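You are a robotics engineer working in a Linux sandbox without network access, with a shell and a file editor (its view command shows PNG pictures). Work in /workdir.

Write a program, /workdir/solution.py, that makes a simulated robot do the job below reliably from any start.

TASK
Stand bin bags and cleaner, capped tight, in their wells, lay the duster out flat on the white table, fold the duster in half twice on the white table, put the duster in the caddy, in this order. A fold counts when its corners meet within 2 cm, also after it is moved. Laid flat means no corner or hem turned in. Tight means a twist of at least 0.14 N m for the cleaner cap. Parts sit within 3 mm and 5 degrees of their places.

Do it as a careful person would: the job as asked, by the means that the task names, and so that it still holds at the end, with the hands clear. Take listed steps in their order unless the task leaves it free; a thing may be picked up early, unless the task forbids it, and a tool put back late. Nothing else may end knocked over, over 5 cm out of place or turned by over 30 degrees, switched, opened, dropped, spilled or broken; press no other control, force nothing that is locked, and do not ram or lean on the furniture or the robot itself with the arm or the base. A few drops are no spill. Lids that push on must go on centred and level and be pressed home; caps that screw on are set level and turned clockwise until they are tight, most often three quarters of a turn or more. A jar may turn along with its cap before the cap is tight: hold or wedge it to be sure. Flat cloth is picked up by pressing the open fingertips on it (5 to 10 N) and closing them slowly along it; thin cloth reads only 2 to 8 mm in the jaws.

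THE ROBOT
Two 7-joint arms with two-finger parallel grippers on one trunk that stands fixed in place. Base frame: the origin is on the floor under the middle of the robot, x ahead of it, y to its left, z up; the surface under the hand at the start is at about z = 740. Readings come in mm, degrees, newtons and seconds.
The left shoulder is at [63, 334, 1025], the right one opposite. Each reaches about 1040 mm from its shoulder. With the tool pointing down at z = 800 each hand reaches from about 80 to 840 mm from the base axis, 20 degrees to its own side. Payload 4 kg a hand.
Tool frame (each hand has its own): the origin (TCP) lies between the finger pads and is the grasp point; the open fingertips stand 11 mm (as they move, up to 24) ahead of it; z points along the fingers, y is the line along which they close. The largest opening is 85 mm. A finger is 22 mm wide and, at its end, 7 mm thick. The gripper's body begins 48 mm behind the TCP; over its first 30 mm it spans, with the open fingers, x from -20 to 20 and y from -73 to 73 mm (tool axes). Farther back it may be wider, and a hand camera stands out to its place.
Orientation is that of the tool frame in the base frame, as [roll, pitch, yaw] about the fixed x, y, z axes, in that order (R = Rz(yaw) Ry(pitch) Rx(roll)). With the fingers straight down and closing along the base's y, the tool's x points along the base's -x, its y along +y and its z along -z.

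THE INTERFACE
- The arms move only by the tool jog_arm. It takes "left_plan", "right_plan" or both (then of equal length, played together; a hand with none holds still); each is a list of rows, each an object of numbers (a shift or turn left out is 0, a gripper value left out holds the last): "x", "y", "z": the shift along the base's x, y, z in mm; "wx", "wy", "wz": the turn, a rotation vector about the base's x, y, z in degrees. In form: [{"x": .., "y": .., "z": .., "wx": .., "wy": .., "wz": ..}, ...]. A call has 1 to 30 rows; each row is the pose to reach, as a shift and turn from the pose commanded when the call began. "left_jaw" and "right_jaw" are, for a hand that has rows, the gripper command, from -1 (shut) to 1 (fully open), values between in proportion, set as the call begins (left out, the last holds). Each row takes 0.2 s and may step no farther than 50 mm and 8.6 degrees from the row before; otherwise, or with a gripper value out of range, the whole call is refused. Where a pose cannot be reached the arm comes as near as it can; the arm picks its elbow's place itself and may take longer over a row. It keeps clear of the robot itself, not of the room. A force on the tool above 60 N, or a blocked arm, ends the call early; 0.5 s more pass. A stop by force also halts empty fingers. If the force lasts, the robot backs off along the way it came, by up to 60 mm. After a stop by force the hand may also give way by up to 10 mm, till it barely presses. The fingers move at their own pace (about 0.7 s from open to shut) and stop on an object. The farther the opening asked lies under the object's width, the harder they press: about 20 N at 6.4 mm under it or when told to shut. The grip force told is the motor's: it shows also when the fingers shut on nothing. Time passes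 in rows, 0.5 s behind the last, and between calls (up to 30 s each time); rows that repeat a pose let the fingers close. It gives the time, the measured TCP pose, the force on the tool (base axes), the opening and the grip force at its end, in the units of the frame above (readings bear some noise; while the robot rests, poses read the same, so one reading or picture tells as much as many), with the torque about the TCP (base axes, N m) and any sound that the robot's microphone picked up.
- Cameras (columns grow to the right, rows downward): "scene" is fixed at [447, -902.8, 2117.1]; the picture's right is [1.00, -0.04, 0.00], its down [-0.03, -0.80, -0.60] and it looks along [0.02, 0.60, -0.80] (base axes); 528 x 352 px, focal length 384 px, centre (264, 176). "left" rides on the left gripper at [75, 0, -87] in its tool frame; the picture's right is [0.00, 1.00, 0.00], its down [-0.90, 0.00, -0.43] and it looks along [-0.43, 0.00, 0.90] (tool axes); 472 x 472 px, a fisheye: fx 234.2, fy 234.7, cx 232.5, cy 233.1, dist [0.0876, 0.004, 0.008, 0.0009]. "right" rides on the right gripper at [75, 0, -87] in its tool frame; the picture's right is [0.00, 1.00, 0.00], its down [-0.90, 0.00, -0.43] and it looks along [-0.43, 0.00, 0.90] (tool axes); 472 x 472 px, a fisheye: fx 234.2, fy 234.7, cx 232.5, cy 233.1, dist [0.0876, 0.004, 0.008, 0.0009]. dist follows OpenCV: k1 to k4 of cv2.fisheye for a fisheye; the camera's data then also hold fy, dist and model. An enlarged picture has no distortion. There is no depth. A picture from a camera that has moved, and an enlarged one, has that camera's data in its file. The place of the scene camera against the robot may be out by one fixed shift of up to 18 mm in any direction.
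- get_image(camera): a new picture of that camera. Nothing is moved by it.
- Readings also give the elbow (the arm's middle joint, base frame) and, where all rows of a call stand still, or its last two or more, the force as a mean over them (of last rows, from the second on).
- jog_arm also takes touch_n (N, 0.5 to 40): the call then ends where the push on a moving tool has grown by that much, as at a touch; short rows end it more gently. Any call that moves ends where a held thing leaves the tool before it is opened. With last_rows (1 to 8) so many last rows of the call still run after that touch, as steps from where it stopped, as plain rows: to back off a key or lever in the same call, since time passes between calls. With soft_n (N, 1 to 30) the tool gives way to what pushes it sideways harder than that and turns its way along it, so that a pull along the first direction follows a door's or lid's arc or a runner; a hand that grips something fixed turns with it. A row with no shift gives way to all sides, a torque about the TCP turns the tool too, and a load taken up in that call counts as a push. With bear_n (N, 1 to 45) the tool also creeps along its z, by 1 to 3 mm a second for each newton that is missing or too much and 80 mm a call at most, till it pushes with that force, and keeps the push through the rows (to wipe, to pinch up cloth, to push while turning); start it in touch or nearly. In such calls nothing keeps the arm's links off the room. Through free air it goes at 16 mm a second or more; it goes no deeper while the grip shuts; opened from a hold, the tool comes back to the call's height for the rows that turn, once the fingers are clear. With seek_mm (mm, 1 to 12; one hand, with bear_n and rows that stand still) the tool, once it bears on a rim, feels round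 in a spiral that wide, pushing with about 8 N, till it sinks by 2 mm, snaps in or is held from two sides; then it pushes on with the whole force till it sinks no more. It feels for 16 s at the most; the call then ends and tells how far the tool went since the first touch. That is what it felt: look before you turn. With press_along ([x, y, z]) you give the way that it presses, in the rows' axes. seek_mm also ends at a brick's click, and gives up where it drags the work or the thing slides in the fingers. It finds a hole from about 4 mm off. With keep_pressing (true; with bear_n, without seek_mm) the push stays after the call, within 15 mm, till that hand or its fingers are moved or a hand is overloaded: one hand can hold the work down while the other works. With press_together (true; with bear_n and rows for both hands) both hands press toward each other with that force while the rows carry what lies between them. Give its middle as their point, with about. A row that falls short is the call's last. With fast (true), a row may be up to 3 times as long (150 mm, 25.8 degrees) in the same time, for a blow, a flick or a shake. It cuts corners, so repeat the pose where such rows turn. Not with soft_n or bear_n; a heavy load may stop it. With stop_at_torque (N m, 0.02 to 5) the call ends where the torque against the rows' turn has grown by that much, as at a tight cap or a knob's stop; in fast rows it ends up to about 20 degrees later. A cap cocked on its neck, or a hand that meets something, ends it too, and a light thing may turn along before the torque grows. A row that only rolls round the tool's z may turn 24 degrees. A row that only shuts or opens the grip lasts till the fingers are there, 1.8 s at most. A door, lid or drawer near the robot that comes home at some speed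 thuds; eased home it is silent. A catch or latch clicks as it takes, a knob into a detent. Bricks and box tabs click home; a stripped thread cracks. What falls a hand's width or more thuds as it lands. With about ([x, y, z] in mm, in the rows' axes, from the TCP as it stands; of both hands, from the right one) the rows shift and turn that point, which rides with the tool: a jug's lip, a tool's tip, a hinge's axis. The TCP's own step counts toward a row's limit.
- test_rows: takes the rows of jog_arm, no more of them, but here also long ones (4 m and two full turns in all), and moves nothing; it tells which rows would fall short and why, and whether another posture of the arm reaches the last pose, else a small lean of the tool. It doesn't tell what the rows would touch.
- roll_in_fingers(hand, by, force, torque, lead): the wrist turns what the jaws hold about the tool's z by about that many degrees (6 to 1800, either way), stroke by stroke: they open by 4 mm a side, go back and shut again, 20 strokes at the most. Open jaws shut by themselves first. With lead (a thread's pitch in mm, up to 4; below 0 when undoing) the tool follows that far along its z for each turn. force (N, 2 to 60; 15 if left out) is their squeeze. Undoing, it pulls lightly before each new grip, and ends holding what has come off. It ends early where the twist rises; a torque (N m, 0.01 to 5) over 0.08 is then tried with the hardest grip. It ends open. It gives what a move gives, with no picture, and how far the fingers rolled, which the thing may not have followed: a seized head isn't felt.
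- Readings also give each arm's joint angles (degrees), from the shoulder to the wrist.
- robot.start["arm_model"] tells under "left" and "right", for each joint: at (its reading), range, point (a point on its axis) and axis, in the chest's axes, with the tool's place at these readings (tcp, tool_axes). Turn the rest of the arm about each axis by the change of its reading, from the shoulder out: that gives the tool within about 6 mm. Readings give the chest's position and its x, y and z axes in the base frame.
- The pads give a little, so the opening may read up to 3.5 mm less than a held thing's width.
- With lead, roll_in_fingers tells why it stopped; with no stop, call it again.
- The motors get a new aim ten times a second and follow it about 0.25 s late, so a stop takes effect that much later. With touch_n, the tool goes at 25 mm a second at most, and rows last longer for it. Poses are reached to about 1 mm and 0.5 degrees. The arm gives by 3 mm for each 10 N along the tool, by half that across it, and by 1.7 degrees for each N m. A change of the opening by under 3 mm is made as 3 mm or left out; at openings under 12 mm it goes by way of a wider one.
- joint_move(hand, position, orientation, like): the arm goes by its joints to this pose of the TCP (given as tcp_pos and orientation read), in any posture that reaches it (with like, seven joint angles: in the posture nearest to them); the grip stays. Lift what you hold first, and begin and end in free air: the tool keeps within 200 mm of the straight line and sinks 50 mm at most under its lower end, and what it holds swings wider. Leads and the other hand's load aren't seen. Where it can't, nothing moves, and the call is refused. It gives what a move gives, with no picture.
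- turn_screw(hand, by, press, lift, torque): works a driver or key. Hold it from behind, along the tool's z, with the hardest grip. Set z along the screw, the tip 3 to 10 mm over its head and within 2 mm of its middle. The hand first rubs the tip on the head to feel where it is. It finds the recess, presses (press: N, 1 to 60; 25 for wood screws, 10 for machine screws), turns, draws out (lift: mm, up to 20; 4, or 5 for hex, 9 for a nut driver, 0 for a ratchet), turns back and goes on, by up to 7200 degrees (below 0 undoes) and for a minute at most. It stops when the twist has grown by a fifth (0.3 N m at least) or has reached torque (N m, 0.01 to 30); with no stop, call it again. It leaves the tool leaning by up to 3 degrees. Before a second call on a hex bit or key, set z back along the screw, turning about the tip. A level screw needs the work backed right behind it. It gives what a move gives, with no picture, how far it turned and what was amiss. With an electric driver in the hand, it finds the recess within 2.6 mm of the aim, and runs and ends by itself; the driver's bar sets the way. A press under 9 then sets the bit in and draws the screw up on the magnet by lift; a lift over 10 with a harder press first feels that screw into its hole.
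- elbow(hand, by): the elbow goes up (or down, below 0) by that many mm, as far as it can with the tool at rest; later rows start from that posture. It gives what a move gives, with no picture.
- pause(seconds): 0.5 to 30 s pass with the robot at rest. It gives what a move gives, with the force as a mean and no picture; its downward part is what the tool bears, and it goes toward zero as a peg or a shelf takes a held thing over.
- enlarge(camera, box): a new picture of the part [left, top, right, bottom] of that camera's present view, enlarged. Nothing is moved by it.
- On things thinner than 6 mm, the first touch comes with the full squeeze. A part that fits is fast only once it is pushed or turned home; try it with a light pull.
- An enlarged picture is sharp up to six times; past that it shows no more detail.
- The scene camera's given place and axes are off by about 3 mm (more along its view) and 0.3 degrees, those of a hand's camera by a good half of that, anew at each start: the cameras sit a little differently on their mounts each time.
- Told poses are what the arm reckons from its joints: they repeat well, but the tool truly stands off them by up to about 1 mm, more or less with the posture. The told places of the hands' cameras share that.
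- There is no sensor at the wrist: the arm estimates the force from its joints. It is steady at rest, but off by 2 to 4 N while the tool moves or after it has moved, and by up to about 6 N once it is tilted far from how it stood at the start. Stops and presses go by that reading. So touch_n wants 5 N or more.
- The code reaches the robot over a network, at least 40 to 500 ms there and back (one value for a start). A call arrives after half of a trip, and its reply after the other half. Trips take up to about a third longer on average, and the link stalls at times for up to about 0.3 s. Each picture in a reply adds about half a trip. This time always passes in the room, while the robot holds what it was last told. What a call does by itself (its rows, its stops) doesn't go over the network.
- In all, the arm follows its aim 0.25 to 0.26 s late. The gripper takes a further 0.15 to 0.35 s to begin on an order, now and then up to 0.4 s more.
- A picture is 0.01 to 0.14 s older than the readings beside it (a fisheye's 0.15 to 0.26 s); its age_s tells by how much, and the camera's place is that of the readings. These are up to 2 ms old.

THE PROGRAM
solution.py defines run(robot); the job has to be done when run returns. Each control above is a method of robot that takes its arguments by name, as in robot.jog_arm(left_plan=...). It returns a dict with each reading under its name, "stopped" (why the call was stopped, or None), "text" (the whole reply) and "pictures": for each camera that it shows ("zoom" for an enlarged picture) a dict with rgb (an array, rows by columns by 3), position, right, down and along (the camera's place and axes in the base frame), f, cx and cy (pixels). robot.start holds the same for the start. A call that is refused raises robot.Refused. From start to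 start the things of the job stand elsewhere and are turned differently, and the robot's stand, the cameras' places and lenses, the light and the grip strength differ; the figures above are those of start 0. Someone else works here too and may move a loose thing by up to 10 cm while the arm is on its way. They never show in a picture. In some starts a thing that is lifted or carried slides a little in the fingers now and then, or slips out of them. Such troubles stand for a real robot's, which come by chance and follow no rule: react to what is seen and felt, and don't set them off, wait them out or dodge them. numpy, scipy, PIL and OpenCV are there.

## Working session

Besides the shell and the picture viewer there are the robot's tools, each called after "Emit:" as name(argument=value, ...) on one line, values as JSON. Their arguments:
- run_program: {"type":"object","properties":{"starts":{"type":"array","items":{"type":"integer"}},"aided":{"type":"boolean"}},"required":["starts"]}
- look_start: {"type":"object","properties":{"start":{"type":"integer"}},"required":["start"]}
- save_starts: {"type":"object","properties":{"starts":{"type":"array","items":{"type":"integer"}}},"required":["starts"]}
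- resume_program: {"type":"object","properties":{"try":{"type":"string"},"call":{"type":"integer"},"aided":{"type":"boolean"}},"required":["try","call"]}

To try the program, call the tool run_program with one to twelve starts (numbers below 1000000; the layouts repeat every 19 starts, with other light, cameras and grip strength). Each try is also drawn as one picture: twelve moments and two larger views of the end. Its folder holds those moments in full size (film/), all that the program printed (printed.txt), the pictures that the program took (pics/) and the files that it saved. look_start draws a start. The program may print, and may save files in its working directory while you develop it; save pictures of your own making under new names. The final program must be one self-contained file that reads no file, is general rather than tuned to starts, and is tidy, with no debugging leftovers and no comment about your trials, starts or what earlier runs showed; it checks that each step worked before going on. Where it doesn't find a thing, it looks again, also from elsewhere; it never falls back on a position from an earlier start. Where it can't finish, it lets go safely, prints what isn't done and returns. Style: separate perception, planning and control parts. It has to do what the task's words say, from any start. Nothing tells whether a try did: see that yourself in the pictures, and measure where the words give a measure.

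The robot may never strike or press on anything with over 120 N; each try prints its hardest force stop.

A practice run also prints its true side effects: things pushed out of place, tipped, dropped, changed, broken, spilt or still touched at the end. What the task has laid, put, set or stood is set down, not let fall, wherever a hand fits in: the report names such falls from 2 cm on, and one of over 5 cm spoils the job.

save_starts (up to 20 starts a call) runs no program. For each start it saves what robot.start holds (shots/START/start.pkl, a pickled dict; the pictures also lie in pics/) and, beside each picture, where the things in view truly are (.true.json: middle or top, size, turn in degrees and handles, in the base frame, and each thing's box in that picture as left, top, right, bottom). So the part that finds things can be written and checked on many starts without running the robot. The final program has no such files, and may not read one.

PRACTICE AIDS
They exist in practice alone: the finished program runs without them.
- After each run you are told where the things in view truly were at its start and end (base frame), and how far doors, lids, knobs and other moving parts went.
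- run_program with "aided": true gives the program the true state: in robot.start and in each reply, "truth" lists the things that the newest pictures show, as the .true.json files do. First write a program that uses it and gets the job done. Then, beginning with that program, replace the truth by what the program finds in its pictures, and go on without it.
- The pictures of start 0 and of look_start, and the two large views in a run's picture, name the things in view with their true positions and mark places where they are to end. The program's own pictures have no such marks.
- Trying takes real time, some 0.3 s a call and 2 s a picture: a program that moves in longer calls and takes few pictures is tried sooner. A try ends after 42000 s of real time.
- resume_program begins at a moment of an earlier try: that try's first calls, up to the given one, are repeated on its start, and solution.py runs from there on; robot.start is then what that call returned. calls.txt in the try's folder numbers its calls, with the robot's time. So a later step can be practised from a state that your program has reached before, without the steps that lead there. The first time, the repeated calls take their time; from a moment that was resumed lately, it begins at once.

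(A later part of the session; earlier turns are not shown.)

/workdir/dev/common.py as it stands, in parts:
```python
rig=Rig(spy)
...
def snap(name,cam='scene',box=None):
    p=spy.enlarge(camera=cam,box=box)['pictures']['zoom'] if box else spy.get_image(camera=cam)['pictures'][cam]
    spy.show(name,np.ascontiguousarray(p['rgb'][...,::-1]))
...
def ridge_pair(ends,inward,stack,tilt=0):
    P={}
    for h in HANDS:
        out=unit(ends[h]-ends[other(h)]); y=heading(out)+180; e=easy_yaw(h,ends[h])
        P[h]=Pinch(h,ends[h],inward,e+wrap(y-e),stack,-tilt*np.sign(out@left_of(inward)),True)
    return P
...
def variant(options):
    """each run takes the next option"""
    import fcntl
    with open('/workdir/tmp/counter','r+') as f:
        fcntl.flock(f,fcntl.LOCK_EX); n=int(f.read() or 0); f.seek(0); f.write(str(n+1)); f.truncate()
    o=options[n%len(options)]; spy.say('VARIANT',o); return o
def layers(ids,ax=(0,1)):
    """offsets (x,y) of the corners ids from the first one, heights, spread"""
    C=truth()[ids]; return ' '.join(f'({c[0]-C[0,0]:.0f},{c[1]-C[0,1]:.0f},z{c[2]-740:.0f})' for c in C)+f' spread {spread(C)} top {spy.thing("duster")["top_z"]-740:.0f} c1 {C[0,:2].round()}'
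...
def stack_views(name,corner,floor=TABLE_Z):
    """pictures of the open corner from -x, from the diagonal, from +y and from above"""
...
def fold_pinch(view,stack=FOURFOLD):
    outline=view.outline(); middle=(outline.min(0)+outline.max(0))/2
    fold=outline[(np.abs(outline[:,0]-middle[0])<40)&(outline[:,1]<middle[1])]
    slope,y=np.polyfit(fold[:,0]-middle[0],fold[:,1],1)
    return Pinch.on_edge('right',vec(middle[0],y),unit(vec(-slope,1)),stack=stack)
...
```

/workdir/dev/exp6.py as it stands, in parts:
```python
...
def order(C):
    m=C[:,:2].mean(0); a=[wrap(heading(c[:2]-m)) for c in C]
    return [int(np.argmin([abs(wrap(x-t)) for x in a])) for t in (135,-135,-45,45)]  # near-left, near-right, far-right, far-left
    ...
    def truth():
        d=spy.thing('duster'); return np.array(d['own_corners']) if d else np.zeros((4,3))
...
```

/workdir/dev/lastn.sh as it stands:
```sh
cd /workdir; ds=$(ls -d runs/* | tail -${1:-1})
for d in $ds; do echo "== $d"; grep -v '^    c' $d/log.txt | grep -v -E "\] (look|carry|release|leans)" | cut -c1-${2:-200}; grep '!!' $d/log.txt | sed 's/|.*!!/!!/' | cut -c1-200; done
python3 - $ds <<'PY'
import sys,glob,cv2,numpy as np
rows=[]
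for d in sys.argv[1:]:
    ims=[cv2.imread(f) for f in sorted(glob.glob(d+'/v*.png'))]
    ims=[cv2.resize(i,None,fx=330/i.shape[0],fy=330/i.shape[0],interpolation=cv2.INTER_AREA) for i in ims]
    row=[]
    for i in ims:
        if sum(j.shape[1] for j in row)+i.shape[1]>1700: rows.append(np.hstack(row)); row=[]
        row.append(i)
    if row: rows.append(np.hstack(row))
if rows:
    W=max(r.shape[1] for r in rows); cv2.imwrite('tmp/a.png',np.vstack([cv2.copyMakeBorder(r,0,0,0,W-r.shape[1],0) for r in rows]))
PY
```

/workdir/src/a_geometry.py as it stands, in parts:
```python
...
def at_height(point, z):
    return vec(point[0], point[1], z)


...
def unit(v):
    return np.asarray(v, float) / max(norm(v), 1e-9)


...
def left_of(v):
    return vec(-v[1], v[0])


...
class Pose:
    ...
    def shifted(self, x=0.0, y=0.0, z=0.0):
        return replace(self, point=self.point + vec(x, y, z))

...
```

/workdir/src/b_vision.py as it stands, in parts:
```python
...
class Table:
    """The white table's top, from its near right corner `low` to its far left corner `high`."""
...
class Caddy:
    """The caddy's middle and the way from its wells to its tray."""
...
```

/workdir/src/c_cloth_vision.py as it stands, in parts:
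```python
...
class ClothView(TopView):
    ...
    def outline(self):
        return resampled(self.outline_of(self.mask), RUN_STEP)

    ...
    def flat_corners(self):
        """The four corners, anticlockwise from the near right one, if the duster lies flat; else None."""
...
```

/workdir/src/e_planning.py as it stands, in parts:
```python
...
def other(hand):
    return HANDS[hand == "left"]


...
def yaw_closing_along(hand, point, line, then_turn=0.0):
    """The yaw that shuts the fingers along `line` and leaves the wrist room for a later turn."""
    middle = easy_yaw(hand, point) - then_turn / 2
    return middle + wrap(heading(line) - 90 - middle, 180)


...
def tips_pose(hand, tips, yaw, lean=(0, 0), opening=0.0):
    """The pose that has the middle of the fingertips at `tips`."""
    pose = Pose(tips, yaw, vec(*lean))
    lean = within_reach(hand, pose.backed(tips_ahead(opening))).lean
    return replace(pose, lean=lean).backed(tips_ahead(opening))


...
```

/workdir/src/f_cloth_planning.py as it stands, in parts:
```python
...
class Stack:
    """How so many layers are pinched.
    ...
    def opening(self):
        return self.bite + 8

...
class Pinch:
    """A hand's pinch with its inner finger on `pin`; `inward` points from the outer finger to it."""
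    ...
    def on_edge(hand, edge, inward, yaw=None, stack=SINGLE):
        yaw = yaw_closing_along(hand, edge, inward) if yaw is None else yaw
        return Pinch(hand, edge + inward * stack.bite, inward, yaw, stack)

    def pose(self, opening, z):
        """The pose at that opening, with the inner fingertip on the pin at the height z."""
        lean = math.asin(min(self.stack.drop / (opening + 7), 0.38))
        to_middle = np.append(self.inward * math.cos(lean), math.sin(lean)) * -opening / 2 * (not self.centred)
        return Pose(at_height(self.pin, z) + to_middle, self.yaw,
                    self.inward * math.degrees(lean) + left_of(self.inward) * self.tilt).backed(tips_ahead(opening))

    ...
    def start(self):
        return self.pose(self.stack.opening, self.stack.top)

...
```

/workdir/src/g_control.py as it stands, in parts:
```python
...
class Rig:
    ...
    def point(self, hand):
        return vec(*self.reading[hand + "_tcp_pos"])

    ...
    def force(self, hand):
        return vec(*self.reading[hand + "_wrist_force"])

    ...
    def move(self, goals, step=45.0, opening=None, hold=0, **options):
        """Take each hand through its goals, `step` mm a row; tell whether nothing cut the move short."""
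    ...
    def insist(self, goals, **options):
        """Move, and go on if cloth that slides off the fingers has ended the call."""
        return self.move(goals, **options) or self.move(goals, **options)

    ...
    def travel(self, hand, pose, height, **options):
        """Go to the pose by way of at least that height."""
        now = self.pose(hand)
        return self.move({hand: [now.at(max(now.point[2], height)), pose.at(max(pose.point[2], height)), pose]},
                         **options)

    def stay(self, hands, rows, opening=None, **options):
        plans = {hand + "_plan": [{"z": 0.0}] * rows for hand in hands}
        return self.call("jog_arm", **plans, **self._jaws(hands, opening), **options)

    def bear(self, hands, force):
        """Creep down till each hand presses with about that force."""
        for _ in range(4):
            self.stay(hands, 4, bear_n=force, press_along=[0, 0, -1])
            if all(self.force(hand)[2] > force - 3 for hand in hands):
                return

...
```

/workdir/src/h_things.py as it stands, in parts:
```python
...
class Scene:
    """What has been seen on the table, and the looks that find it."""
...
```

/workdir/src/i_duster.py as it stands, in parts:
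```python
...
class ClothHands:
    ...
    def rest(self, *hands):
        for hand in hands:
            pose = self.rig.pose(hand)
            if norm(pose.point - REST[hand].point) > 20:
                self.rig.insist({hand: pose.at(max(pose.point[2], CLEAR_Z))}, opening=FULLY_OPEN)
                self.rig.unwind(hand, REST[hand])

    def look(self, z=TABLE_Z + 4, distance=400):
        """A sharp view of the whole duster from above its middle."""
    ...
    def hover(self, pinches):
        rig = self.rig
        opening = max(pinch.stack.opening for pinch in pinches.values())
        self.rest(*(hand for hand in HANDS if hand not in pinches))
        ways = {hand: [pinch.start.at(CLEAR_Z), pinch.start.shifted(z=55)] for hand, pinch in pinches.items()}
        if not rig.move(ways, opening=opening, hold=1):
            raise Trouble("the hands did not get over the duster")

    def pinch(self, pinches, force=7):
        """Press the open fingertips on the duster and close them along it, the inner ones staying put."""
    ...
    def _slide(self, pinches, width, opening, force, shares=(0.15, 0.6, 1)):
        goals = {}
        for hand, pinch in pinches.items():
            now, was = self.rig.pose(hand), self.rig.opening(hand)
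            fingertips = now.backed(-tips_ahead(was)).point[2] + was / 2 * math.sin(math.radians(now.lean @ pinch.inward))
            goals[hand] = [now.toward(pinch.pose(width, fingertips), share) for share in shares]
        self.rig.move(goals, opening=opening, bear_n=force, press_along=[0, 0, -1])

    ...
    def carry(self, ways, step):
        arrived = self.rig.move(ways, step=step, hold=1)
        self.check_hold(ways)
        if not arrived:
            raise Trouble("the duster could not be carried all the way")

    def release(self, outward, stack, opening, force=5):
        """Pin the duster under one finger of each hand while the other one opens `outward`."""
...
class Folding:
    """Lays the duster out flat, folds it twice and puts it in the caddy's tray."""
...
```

```bash
cd /workdir && rm runs/048*/v*look.png; sh dev/lastn.sh 1
```

```text
== runs/048_start1
[1 t=481 r=1] [[428. 163. 743.]
 [429. 164. 749.]
 [419. 155. 757.]
 [417. 128. 743.]] (0,0,z3) (11,35,z3) (12,36,z9) (2,27,z17) spread 38 top 44 c1 [417. 128.]
[25 t=527 r=99] pinch {'right': ([494.0, 57.0], 90, 180, 4, 8.6)} [[418,159,743],[419,160,748],[411,149,759],[411,123,743]] open=0.24 top=787
[25 t=527 r=99]   pinched (0,0,z3) (7,36,z3) (8,37,z8) (0,26,z19) spread 38 top 47 c1 [411. 123.]
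[26 t=531 r=125]   dragged (0,0,z3) (8,35,z3) (10,38,z8) (3,26,z19) spread 39 top 60 c1 [414.  83.]
[27 t=533 r=142]   laid (0,0,z3) (8,35,z3) (9,38,z8) (2,24,z21) spread 39 top 52 c1 [414.  82.]
[33 t=543 r=199] TIDY -25 (0,0,z3) (7,35,z3) (8,37,z8) (2,22,z18) spread 38 top 45 c1 [411.  86.]
[58 t=592 r=293] pinch {'right': ([487.0, 15.0], 97, 187, 4, 10.8)} [[420,123,743],[422,125,748],[412,103,756],[412,88,743]] open=0.25 top=794
[58 t=592 r=293]   pinched (0,0,z3) (8,35,z3) (10,37,z8) (0,15,z16) spread 38 top 54 c1 [412.  88.]
[59 t=595 r=316]   dragged (0,0,z3) (9,34,z3) (11,36,z8) (0,13,z16) spread 38 top 61 c1 [416.  54.]
[60 t=596 r=328]   laid (0,0,z3) (10,34,z3) (11,35,z9) (0,11,z17) spread 37 top 57 c1 [417.  48.]
[66 t=607 r=393] TIDY 0 (0,0,z3) (10,34,z3) (11,35,z9) (0,11,z17) spread 37 top 45 c1 [416.  53.]
[91 t=659 r=499] pinch {'right': ([488.0, -25.0], 96, 186, 4, 9.4)} [[430,88,743],[432,89,749],[419,66,757],[419,55,743]] open=0.24 top=785
[91 t=659 r=499]   pinched (0,0,z3) (11,33,z3) (13,34,z9) (0,11,z17) spread 36 top 45 c1 [419.  55.]
[92 t=662 r=523]   dragged (0,0,z3) (10,33,z3) (12,35,z9) (-2,12,z17) spread 37 top 54 c1 [419.  13.]
[93 t=663 r=534]   laid (0,0,z3) (11,33,z3) (13,34,z9) (-1,12,z18) spread 36 top 48 c1 [420.   7.]
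[99 t=674 r=620] TIDY 0 (0,0,z3) (11,33,z3) (13,33,z9) (-2,12,z17) spread 35 top 44 c1 [421.   4.]
[123 t=724 r=726] pinch {'right': ([493.0, -74.0], 91, 181, 4, 9.4)} [[433,34,743],[434,35,749],[420,14,757],[421,2,743]] open=0.24 top=789
[123 t=724 r=726]   pinched (0,0,z3) (12,32,z3) (13,33,z9) (-1,12,z17) spread 35 top 49 c1 [421.   2.]
[124 t=727 r=750]   dragged (0,0,z3) (12,33,z4) (15,35,z9) (-2,13,z17) spread 38 top 59 c1 [420. -35.]
[125 t=728 r=758]   laid (0,0,z3) (11,33,z4) (13,36,z9) (-2,12,z17) spread 38 top 55 c1 [420. -44.]
[132 t=740 r=836] TIDY 20 (0,0,z3) (11,33,z3) (13,36,z9) (-1,12,z17) spread 38 top 45 c1 [418. -45.]
```

View /workdir/tmp/a.png

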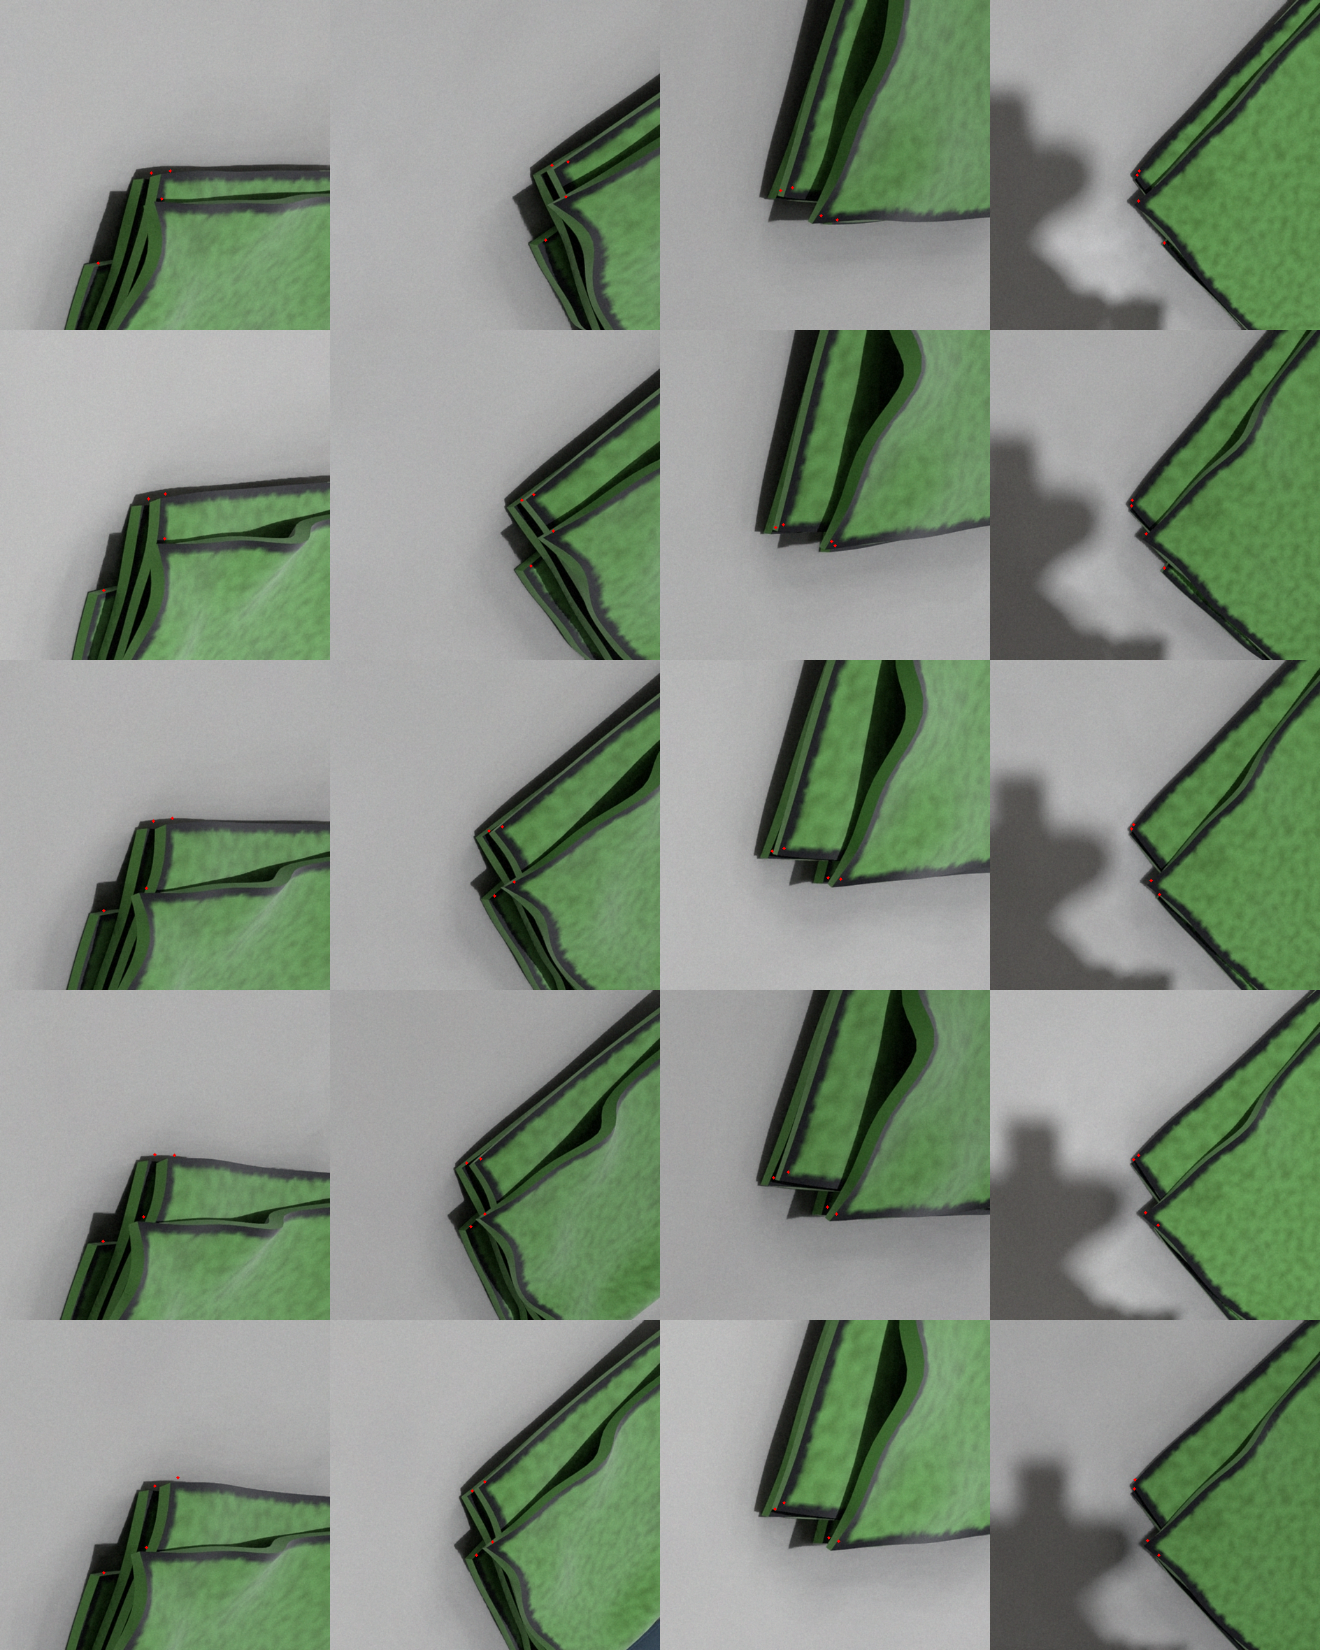

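```bash
cd /workdir && cat >> dev/common.py <<'EOF'
def feed(pin,way,opening,delta,force=5,drop=-3,hand='left',layers_=4):
    st=Stack(layers_,opening-8,drop,opening-delta)
    p=Pinch(hand,pin,way,yaw_closing_along(hand,pin,way),st)
    hands.hover({hand:p}); rig.move({hand:p.start.shifted(z=10)},step=20); rig.bear([hand],force); spy.say('  pressed',layers(ids),rig.point(hand),rig.force(hand))
    for k in (0.5,1):
        w=opening-delta*k; hands._slide({hand:p},w,w,force); spy.say('  slid',layers(ids),rig.opening(hand))
    snap('fed',hand)
    rig.move({hand:rig.pose(hand).shifted(z=20)},step=8); rig.insist({hand:rig.pose(hand).shifted(z=60)},step=20); rig.stay([hand],5)
    spy.say('FED',layers(ids))
EOF
cat > tmp/trials.py <<'EOF'
exec(open('/workdir/dev/common.py').read())
sc=Scene(rig); sc.table=Table(vec(250,-662),vec(830,538)); sc.caddy=Caddy(vec(521,-371),vec(0,1))
fo=Folding(rig,sc); hands=fo.hands; hands.centre=vec(510,90)
rig.stay(['right'],1)
ids=[1,2,3,0]
C=truth()[ids]; spy.say(C.round(),layers(ids)); 
for k in range(2):
    C=truth()[ids]
    feed(C[2,:2]+vec(24,-7),vec(0,1),64,20,force=(5,8)[k])
stack_views('s1',truth()[:,:2].mean(0))
EOF
wc -l runs/046_start1/calls.txt
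```

```text
223 runs/046_start1/calls.txt
```

Emit:
resume_program(try="046_start1", call=223, aided=true)

```text
start 1: the program ran to its end; ended at 524 s after 33 calls; force stops 0; side effects: bag roll on the floor; picture: runs/049_start1/film.png
truly, at the start (base frame, mm): cleaner bottle middle [336.0, -506.0, 810.0], turned 162.0 degrees; bin bag roll middle [316.0, -121.0, 800.0], turned 118.0 degrees; cleaner cap middle [328.0, -226.0, 750.0], turned -66.0 degrees; duster middle [457.0, 269.0, 761.0], its own corners [[342.0, 227.0, 769.0], [453.0, 182.0, 748.0], [472.0, 230.0, 788.0], [485.0, 421.0, 743.0]], 31% lying open; white table top [540.0, -60.0, 740.0], turned -90.0 degrees; caddy top [520.0, -330.0, 744.0], turned -90.0 degrees; rag middle [471.0, -829.0, 752.0], its own corners [[425.0, -764.0, 743.0], [420.0, -775.0, 749.0], [398.0, -780.0, 743.0], [413.0, -769.0, 758.0]], 31% lying open; order thirteen bag middle [660.0, -800.0, 868.0], turned -87.0 degrees; order fifteen bag middle [660.0, -925.0, 868.0], turned -85.0 degrees
truly, at the end (base frame, mm): cleaner bottle middle [336.0, -506.0, 810.0], turned 162.0 degrees; cleaner cap middle [328.0, -226.0, 750.0], turned -66.0 degrees; duster middle [514.0, 146.0, 753.0], its own corners [[442.0, 203.0, 780.0], [444.0, 196.0, 743.0], [441.0, 199.0, 747.0], [438.0, 230.0, 749.0]], 29% lying open; white table top [540.0, -60.0, 740.0], turned -90.0 degrees; caddy top [520.0, -330.0, 744.0], turned -90.0 degrees; caddy middle [520.0, -370.0, 762.0], turned -90.0 degrees
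```

```bash
cd /workdir; sh dev/lastn.sh 1
```

```text
== runs/049_start1
[1 t=464 r=1] [[445. 153. 743.]
 [442. 157. 748.]
 [436. 183. 765.]
 [445. 159. 777.]] (0,0,z3) (-3,4,z8) (-9,30,z25) (0,6,z37) spread 31 top 42 c1 [445. 153.]
[7 t=479 r=22]   pressed (0,0,z3) (-2,5,z7) (-9,33,z11) (1,4,z38) spread 34 top 41 c1 [444. 152.] [460.1 144.7 773. ] [-2.2 -0.4  2.6]
[8 t=480 r=29]   slid (0,0,z3) (-2,5,z7) (-7,32,z6) (0,3,z41) spread 33 top 41 c1 [446. 161.] 51.8
[9 t=482 r=36]   slid (0,0,z3) (-2,2,z7) (-6,27,z4) (1,1,z48) spread 28 top 48 c1 [445. 167.] 42.5
[13 t=488 r=56] FED (0,0,z3) (-4,4,z8) (-7,33,z10) (-1,6,z40) spread 34 top 40 c1 [446. 174.]
[18 t=497 r=77]   pressed (0,0,z3) (-4,3,z8) (-7,32,z6) (-1,3,z40) spread 33 top 40 c1 [445. 173.] [463.4 169.  767.9] [-1.3 -0.3  7.2]
[19 t=499 r=86]   slid (0,0,z3) (-4,3,z7) (-7,31,z5) (-1,2,z43) spread 32 top 43 c1 [447. 179.] 52.9
[20 t=500 r=94]   slid (0,0,z3) (-3,3,z7) (-4,29,z3) (-1,2,z44) spread 29 top 44 c1 [446. 189.] 43.6
[24 t=506 r=115] FED (0,0,z3) (-3,3,z7) (-6,34,z9) (-2,7,z40) spread 35 top 40 c1 [444. 196.]
    c22 t=502.6 jog_arm  !! stopped in row 3 (left hand): the held thing left the tool; the commanded pose is now the measured one # [[443,201,782],[444,196,743],[441,199,748],[438,230,749]] open=0.29
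```

View /workdir/tmp/a.png

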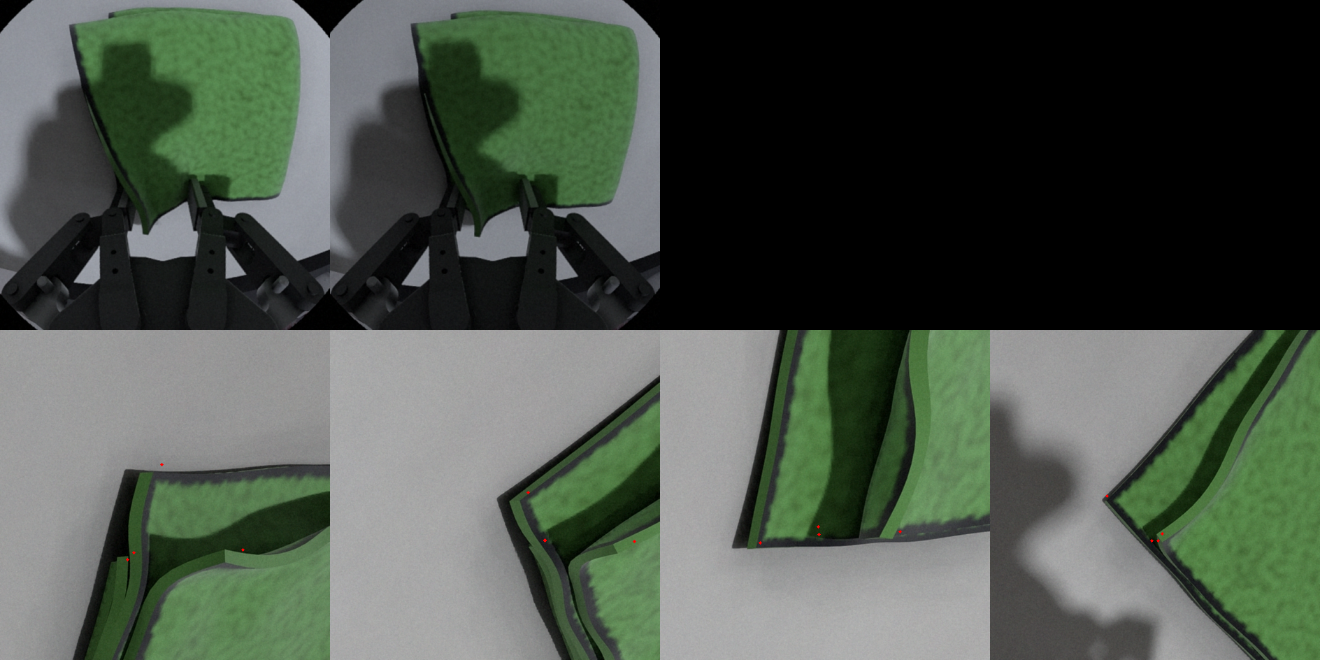

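```bash
cd /workdir && cat >> dev/common.py <<'EOF'
def arch(p,goal,shares,lean=10,height=85):
    start=at_height(p.pin,p.stack.top); W=[]
    for s in shares:
        g=s/2+(1-math.cos(math.pi*s))/4
        W.append(tips_pose(p.hand,start+(goal-start)*g+vec(0,0,height*math.sin(math.pi*s)),p.yaw,p.inward*lean+left_of(p.inward)*p.tilt))
    return W
def flip1(c,skew=12,stack=SINGLE,inset=22,lean=10,over=0,rel=None):
    """far corners onto near ones; c = near-right, far-right, far-left, near-left"""
    left=unit(c[3]+c[2]-c[0]-c[1]); back=left_of(left)
    ends={'left':c[2]-left*inset+back*stack.bite,'right':c[1]+left*inset+back*stack.bite}
    P={h:replace(p,centred=False) for h,p in ridge_pair(ends,back,stack).items()}
    hands.hover(P); hands.pinch(P); snap('pinched1','right')
    G={'left':c[3]-left*inset,'right':c[0]+left*inset}
    hands.carry({h:arch(p,at_height(G[h]+left*skew-back*(stack.bite-over),TABLE_Z+13),np.arange(1,11)/10,lean) for h,p in P.items()},step=[40]*8+[20]*2)
    spy.say('held',pairs()); hands.centre=c.mean(0)+back*73
    hands.release({h:back for h in HANDS},rel or replace(SINGLE,drop=-4),70); spy.say('FOLD1',pairs())
def pairs():
    C=truth()[ids]; f=lambda a,b:f'({a[0]-b[0]:.0f},{a[1]-b[1]:.0f},z{a[2]-740:.0f})'
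    return 'left',f(C[1],C[0]),'right',f(C[2],C[3])
def flip2(st=DOUBLE,over=0,lean=10,rel=None,near=22,far=128,dx=0):
    C=truth()[ids][:,:2]; cl,cr=C[:2].mean(0),C[2:].mean(0); left=unit(C[0]-C[3]); ahead=-left_of(left)
    edge=C[3]+ahead*max((C[2]-C[3])@ahead,0)
    ends={'left':edge+ahead*far+left*st.bite,'right':edge+ahead*near+left*st.bite}
    P={h:replace(p,centred=False) for h,p in ridge_pair(ends,left,st,tilt=7).items()}
    hands.hover(P); hands.pinch(P); snap('pinched2','right')
    shift=C[0]-C[3]+ahead*((cl-cr-C[0]+C[3])@ahead+dx)+left*(over-2*st.bite)
    hands.carry({h:arch(p,at_height(p.pin+shift,TABLE_Z+24),np.arange(1,11)/10,lean) for h,p in P.items()},step=[40]*8+[20]*2)
    spy.say('held',layers(ids)); snap('held2','right'); hands.centre=cl+(ahead-left)*73
    hands.release({h:left for h in P},rel or replace(DOUBLE,drop=-6),80); spy.say('FOLD2',layers(ids))
def press(point,hand='left',force=6,yaw=None,slide=(0,0)):
    yaw=yaw or yaw_closing_along(hand,point,vec(0,1)); hands.rest(other(hand))
    a=tips_pose(hand,at_height(point-vec(*slide),TABLE_Z+55),yaw); b=tips_pose(hand,at_height(point,TABLE_Z+22),yaw)
    rig.travel(hand,a,850,opening=0); rig.move({hand:b},step=10); rig.bear([hand],force); spy.say('  pressed',layers(ids))
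    rig.insist({hand:rig.pose(hand).shifted(z=60)},step=20); spy.say('PRESS',layers(ids))
EOF
cat > tmp/trials.py <<'EOF'
exec(open('/workdir/dev/common.py').read())
sc=Scene(rig); sc.table=Table(vec(250,-662),vec(830,538)); sc.caddy=Caddy(vec(521,-371),vec(0,1))
fo=Folding(rig,sc); hands=fo.hands; hands.centre=vec(460,-30)
c=hands.look().flat_corners(); o=order(truth()); ids=[o[0],o[3],o[2],o[1]]
flip1(c,skew=12)
v=hands.look(z=TABLE_Z+9,distance=330)
flip2(over=6)
v=hands.look(z=TABLE_Z+16,distance=300)
press(truth()[ids[3],:2]+vec(14,-4),slide=(0,20))
stack_views('s1',truth()[:,:2].mean(0))
EOF
```

```text
(no output)
```

Emit:
resume_program(try="038_start1", call=152, aided=true)

```text
start 1: the program ran to its end; ended at 474 s after 73 calls; force stops 0; side effects: bag roll on the floor; picture: runs/050_start1/film.png
truly, at the start (base frame, mm): cleaner bottle middle [336.0, -506.0, 810.0], turned 162.0 degrees; bin bag roll middle [316.0, -121.0, 800.0], turned 118.0 degrees; cleaner cap middle [328.0, -226.0, 750.0], turned -66.0 degrees; duster middle [457.0, 269.0, 761.0], its own corners [[342.0, 227.0, 769.0], [453.0, 182.0, 748.0], [472.0, 230.0, 788.0], [485.0, 421.0, 743.0]], 31% lying open; white table top [540.0, -60.0, 740.0], turned -90.0 degrees; caddy top [520.0, -330.0, 744.0], turned -90.0 degrees; rag middle [471.0, -829.0, 752.0], its own corners [[425.0, -764.0, 743.0], [420.0, -775.0, 749.0], [398.0, -780.0, 743.0], [413.0, -769.0, 758.0]], 31% lying open; order thirteen bag middle [660.0, -800.0, 868.0], turned -87.0 degrees; order fifteen bag middle [660.0, -925.0, 868.0], turned -85.0 degrees
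truly, at the end (base frame, mm): cleaner bottle middle [336.0, -506.0, 810.0], turned 162.0 degrees; bin bag roll middle [727.0, -605.0, 18.0], turned 144.0 degrees; cleaner cap middle [328.0, -226.0, 750.0], turned -66.0 degrees; duster middle [394.0, 55.0, 754.0], its own corners [[318.0, 132.0, 752.0], [339.0, 131.0, 747.0], [332.0, 120.0, 743.0], [328.0, 117.0, 773.0]], 27% lying open; white table top [540.0, -60.0, 740.0], turned -90.0 degrees; caddy top [520.0, -330.0, 744.0], turned -90.0 degrees; caddy middle [520.0, -370.0, 762.0], turned -90.0 degrees
```

```bash
cd /workdir; sh dev/lastn.sh 1
```

```text
== runs/050_start1
[15 t=348 r=69] pinch {'left': ([572.0, 93.0], 179, 269, 1, 4.3), 'right': ([568.0, -159.0], 179, 89, 1, 4.3)} [[565,-184,750],[571,112,754],[328,120,743],[322,-175,743]] open=0.87 top=771
[17 t=352 r=96] held ('left', '(44,9,z18)', 'right', '(52,7,z14)')
[23 t=362 r=149] FOLD1 ('left', '(7,11,z15)', 'right', '(-19,18,z19)')
[40 t=400 r=234] pinch {'left': ([434.0, -124.0], 86, 176, 2, 6.1), 'right': ([328.0, -118.0], 86, 356, 2, 6.5)} [[284,-122,786],[338,132,753],[329,122,743],[304,-119,754]] open=0.45 top=791
[42 t=404 r=267] held (0,0,z3) (7,10,z12) (-16,-44,z60) (2,-50,z25) spread 60 top 66 c1 [329. 122.]
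[50 t=416 r=356] FOLD2 (0,0,z3) (7,10,z7) (-14,11,z12) (-3,-11,z38) spread 25 top 39 c1 [332. 120.]
[63 t=451 r=406]   pressed (0,0,z2) (7,11,z4) (-14,10,z3) (-4,-2,z16) spread 21 top 39 c1 [332. 120.]
[64 t=453 r=413] PRESS (0,0,z3) (7,11,z7) (-14,12,z12) (-4,-3,z33) spread 21 top 39 c1 [332. 120.]
```

View /workdir/tmp/a.png

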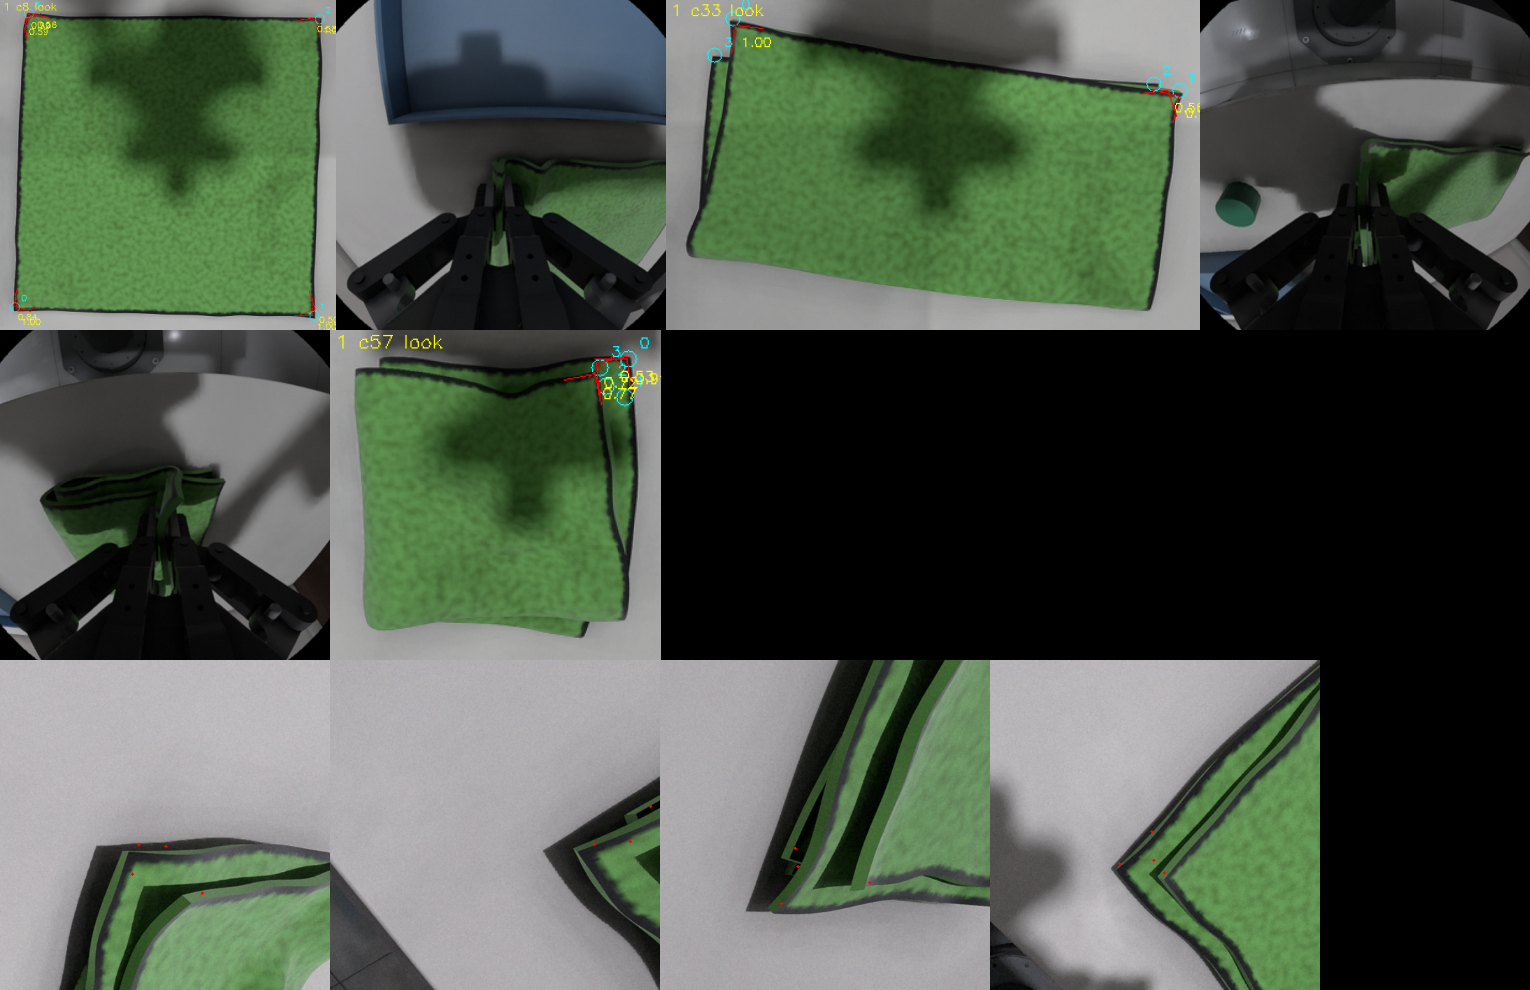

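```bash
cd /workdir && cat >> dev/common.py <<'EOF'
def ease(delta,force=5,start=24,dx=26,hand='right',drop=-3):
    """pin B's protruding right end, slide A inward by opening"""
    C=truth()[ids][:,:2]; left=unit(C[0]-C[3]); ahead=-left_of(left)
    pin=C[3]+ahead*dx+left*9
    p=Pinch(hand,pin,-left,yaw_closing_along(hand,pin,left),Stack(2,start-8,drop,start))
    hands.hover({hand:p}); rig.move({hand:p.start.shifted(z=4)},step=20); rig.bear([hand],force); spy.say('  pressed',pairs(),rig.point(hand),rig.force(hand)); snap('ease0',hand)
    for k in (0.33,0.66,1):
        w=start+delta*k; hands._slide({hand:p},w,w,force,shares=(0,0.5,1)); spy.say('  slid',pairs(),rig.opening(hand),truth()[ids[3]])
    snap('eased',hand)
    rig.move({hand:rig.pose(hand).shifted(z=20)},step=8); rig.insist({hand:rig.pose(hand).shifted(z=60)},step=20)
    spy.say('EASED',pairs())
EOF
cat > tmp/trials.py <<'EOF'
exec(open('/workdir/dev/common.py').read())
sc=Scene(rig); sc.table=Table(vec(250,-662),vec(830,538)); sc.caddy=Caddy(vec(521,-371),vec(0,1))
fo=Folding(rig,sc); hands=fo.hands; hands.centre=vec(400,-30)
rig.stay(['right'],1); ids=[2,1,0,3]; spy.say(truth()[ids].round(),pairs())
ease(14)
v=hands.look(z=TABLE_Z+9,distance=330)
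flip2(over=6,dx=8)
v=hands.look(z=TABLE_Z+16,distance=300)
press(truth()[ids[3],:2]+vec(14,-4),slide=(0,20))
EOF
```

```text
(no output)
```

Emit:
resume_program(try="050_start1", call=185, aided=true)

```text
start 1: the program ran to its end; ended at 479 s after 50 calls; force stops 0; side effects: bag roll on the floor; picture: runs/051_start1/film.png
truly, at the start (base frame, mm): cleaner bottle middle [336.0, -506.0, 810.0], turned 162.0 degrees; bin bag roll middle [316.0, -121.0, 800.0], turned 118.0 degrees; cleaner cap middle [328.0, -226.0, 750.0], turned -66.0 degrees; duster middle [457.0, 269.0, 761.0], its own corners [[342.0, 227.0, 769.0], [453.0, 182.0, 748.0], [472.0, 230.0, 788.0], [485.0, 421.0, 743.0]], 31% lying open; white table top [540.0, -60.0, 740.0], turned -90.0 degrees; caddy top [520.0, -330.0, 744.0], turned -90.0 degrees; rag middle [471.0, -829.0, 752.0], its own corners [[425.0, -764.0, 743.0], [420.0, -775.0, 749.0], [398.0, -780.0, 743.0], [413.0, -769.0, 758.0]], 31% lying open; order thirteen bag middle [660.0, -800.0, 868.0], turned -87.0 degrees; order fifteen bag middle [660.0, -925.0, 868.0], turned -85.0 degrees
truly, at the end (base frame, mm): cleaner bottle middle [336.0, -506.0, 810.0], turned 162.0 degrees; cleaner cap middle [328.0, -226.0, 750.0], turned -66.0 degrees; duster middle [403.0, 55.0, 753.0], its own corners [[322.0, 120.0, 755.0], [323.0, 119.0, 749.0], [320.0, 107.0, 743.0], [349.0, 114.0, 772.0]], 27% lying open; white table top [540.0, -60.0, 740.0], turned -90.0 degrees; caddy top [520.0, -330.0, 744.0], turned -90.0 degrees; caddy middle [520.0, -370.0, 762.0], turned -90.0 degrees
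```

```bash
cd /workdir; sh dev/lastn.sh 1
```

```text
== runs/051_start1
[1 t=382 r=1] [[ 322.  122.  743.]
 [ 329.  133.  755.]
 [ 284. -152.  759.]
 [ 303. -170.  743.]] ('left', '(7,11,z15)', 'right', '(-19,18,z19)')
[4 t=388 r=9]   pressed ('left', '(7,11,z15)', 'right', '(-14,18,z23)') [ 330.1 -152.   770.3] [-1.  -1.   2.7]
[6 t=390 r=19]   slid ('left', '(7,11,z15)', 'right', '(-13,19,z22)') 28.4 [ 303. -170.  743.]
[7 t=392 r=27]   slid ('left', '(7,11,z15)', 'right', '(-15,22,z20)') 33.5 [ 304. -169.  743.]
[8 t=394 r=33]   slid ('left', '(7,11,z15)', 'right', '(-16,24,z18)') 38.2 [ 304. -167.  742.]
[11 t=397 r=43] EASED ('left', '(7,11,z15)', 'right', '(-21,21,z16)')
[26 t=424 r=123] pinch {'left': ([434.0, -122.0], 86, 176, 2, 6.1), 'right': ([328.0, -116.0], 86, 356, 2, 6.5)} [[285,-119,784],[336,132,754],[328,122,743],[313,-118,754]] open=0.45 top=791
[28 t=428 r=157] held (0,0,z3) (6,11,z13) (5,-37,z58) (26,-48,z25) spread 62 top 64 c1 [323. 120.]
[36 t=441 r=239] FOLD2 (0,0,z3) (3,12,z9) (2,13,z15) (31,2,z38) spread 31 top 49 c1 [320. 106.]
[49 t=477 r=288]   pressed (0,0,z3) (4,12,z6) (3,12,z11) (30,9,z16) spread 31 top 45 c1 [320. 107.]
[50 t=479 r=294] PRESS (0,0,z3) (3,12,z9) (2,13,z15) (29,7,z32) spread 30 top 46 c1 [320. 107.]
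```

View /workdir/tmp/a.png

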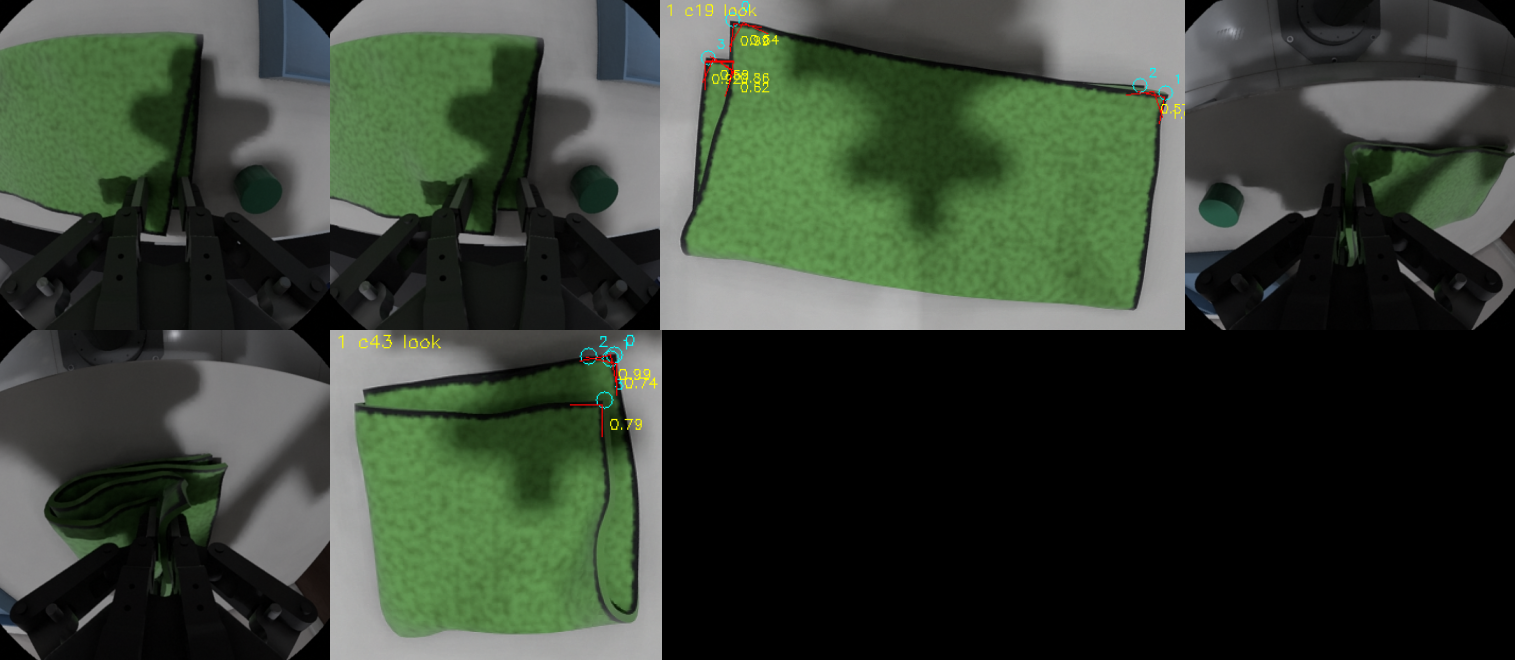

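```bash
cd /workdir && cat >> dev/common.py <<'EOF'
def rehang(side='second',lean=13,end_lean=13,bite=50,hand='right',to=None):
    v=hands.look(z=TABLE_Z+14,distance=300); st=replace(FOURFOLD,bite=bite)
    if side=='second': p=fold_pinch(v,st)
    else:
        o=v.outline(); m=(o.min(0)+o.max(0))/2; f=o[(np.abs(o[:,1]-m[1])<40)&(o[:,0]>m[0])]
        sl,x=np.polyfit(f[:,1]-m[1],f[:,0],1); p=Pinch.on_edge(hand,vec(x,m[1]),unit(vec(-1,sl)),stack=st)
    hands.hover({p.hand:p}); hands.pinch({p.hand:p},force=8); spy.say('  pinched',layers(ids))
    T=p.inward; end=p.pin if to is None else to
    W=lambda L:{p.hand:[tips_pose(p.hand,at_height(end+T*a,TABLE_Z+z),p.yaw,T*l) for a,z,l in L]}
    hands.carry(W(((20,80,13),(90,150,13))),step=30); spy.say('  hung',layers(ids))
    hands.carry(W(((130,112,lean),(90,92,lean),(50,62,lean),(10,30,lean),(0,20,end_lean))),step=20); spy.say('  laid',layers(ids))
    hands.centre=end+T*25
    hands.release({p.hand:-T},replace(FOURFOLD,drop=8),60,force=7); spy.say('REHANG',side,lean,layers(ids))
def fence(push,xin=22):
    v=hands.look(z=TABLE_Z+14,distance=300); o=v.outline(); C=truth()[ids]; x=C[:,0].max()+xin+10
    y0=o[np.abs(o[:,0]-x)<25][:,1].min(); y1=C[:,1].max()
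    A={'left':tips_pose('left',vec(x,y1+12,TABLE_Z+2.5),270,opening=24),'right':tips_pose('right',vec(x,y0-14,TABLE_Z+2.5),90,opening=24)}
    rig.move({h:[p.at(CLEAR_Z),p.shifted(z=40)] for h,p in A.items()},opening=24,hold=1); rig.move(A,step=10,hold=1)
    for k in (0.4,0.7,1):
        rig.move({'left':A['left'].shifted(y=-push*k)},step=4,hold=1); spy.say('  pushed',push*k,layers(ids))
    snap('pushed','left'); snap('pushed_r','right')
    rig.insist({h:[rig.pose(h).shifted(y=s*12),rig.pose(h).shifted(y=s*25,z=60)] for h,s in zip(HANDS,(1,-1))},step=[6,30]); spy.say('FENCE',layers(ids))
EOF
echo -n 0 > tmp/counter
cat > tmp/trials.py <<'EOF'
exec(open('/workdir/dev/common.py').read())
sc=Scene(rig); sc.table=Table(vec(250,-662),vec(830,538)); sc.caddy=Caddy(vec(521,-371),vec(0,1))
fo=Folding(rig,sc); hands=fo.hands; hands.centre=vec(510,90)
rig.stay(['right'],1); ids=[3,0,1,2]; spy.say(layers(ids))
V=variant([0,1,2])
if V==0:
    rehang('second',13); rehang('second',35)
elif V==1:
    rehang('first',13); rehang('first',13)
else:
    fence(32); fence(38)
v=hands.look(z=TABLE_Z+14,distance=300)
EOF
```

```text
(no output)
```

Emit:
resume_program(try="044_start1", call=226, aided=true)

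```text
start 1: the program ran to its end; ended at 564 s after 50 calls; force stops 0; side effects: bag roll on the floor; picture: runs/052_start1/film.png
truly, at the start (base frame, mm): cleaner bottle middle [336.0, -506.0, 810.0], turned 162.0 degrees; bin bag roll middle [316.0, -121.0, 800.0], turned 118.0 degrees; cleaner cap middle [328.0, -226.0, 750.0], turned -66.0 degrees; duster middle [457.0, 269.0, 761.0], its own corners [[342.0, 227.0, 769.0], [453.0, 182.0, 748.0], [472.0, 230.0, 788.0], [485.0, 421.0, 743.0]], 31% lying open; white table top [540.0, -60.0, 740.0], turned -90.0 degrees; caddy top [520.0, -330.0, 744.0], turned -90.0 degrees; rag middle [471.0, -829.0, 752.0], its own corners [[425.0, -764.0, 743.0], [420.0, -775.0, 749.0], [398.0, -780.0, 743.0], [413.0, -769.0, 758.0]], 31% lying open; order thirteen bag middle [660.0, -800.0, 868.0], turned -87.0 degrees; order fifteen bag middle [660.0, -925.0, 868.0], turned -85.0 degrees
truly, at the end (base frame, mm): cleaner bottle middle [336.0, -506.0, 810.0], turned 162.0 degrees; cleaner cap middle [328.0, -226.0, 750.0], turned -66.0 degrees; duster middle [488.0, 101.0, 754.0], its own corners [[417.0, 163.0, 743.0], [422.0, 176.0, 748.0], [407.0, 149.0, 753.0], [410.0, 126.0, 745.0]], 27% lying open; white table top [540.0, -60.0, 740.0], turned -90.0 degrees; caddy top [520.0, -330.0, 744.0], turned -90.0 degrees
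```

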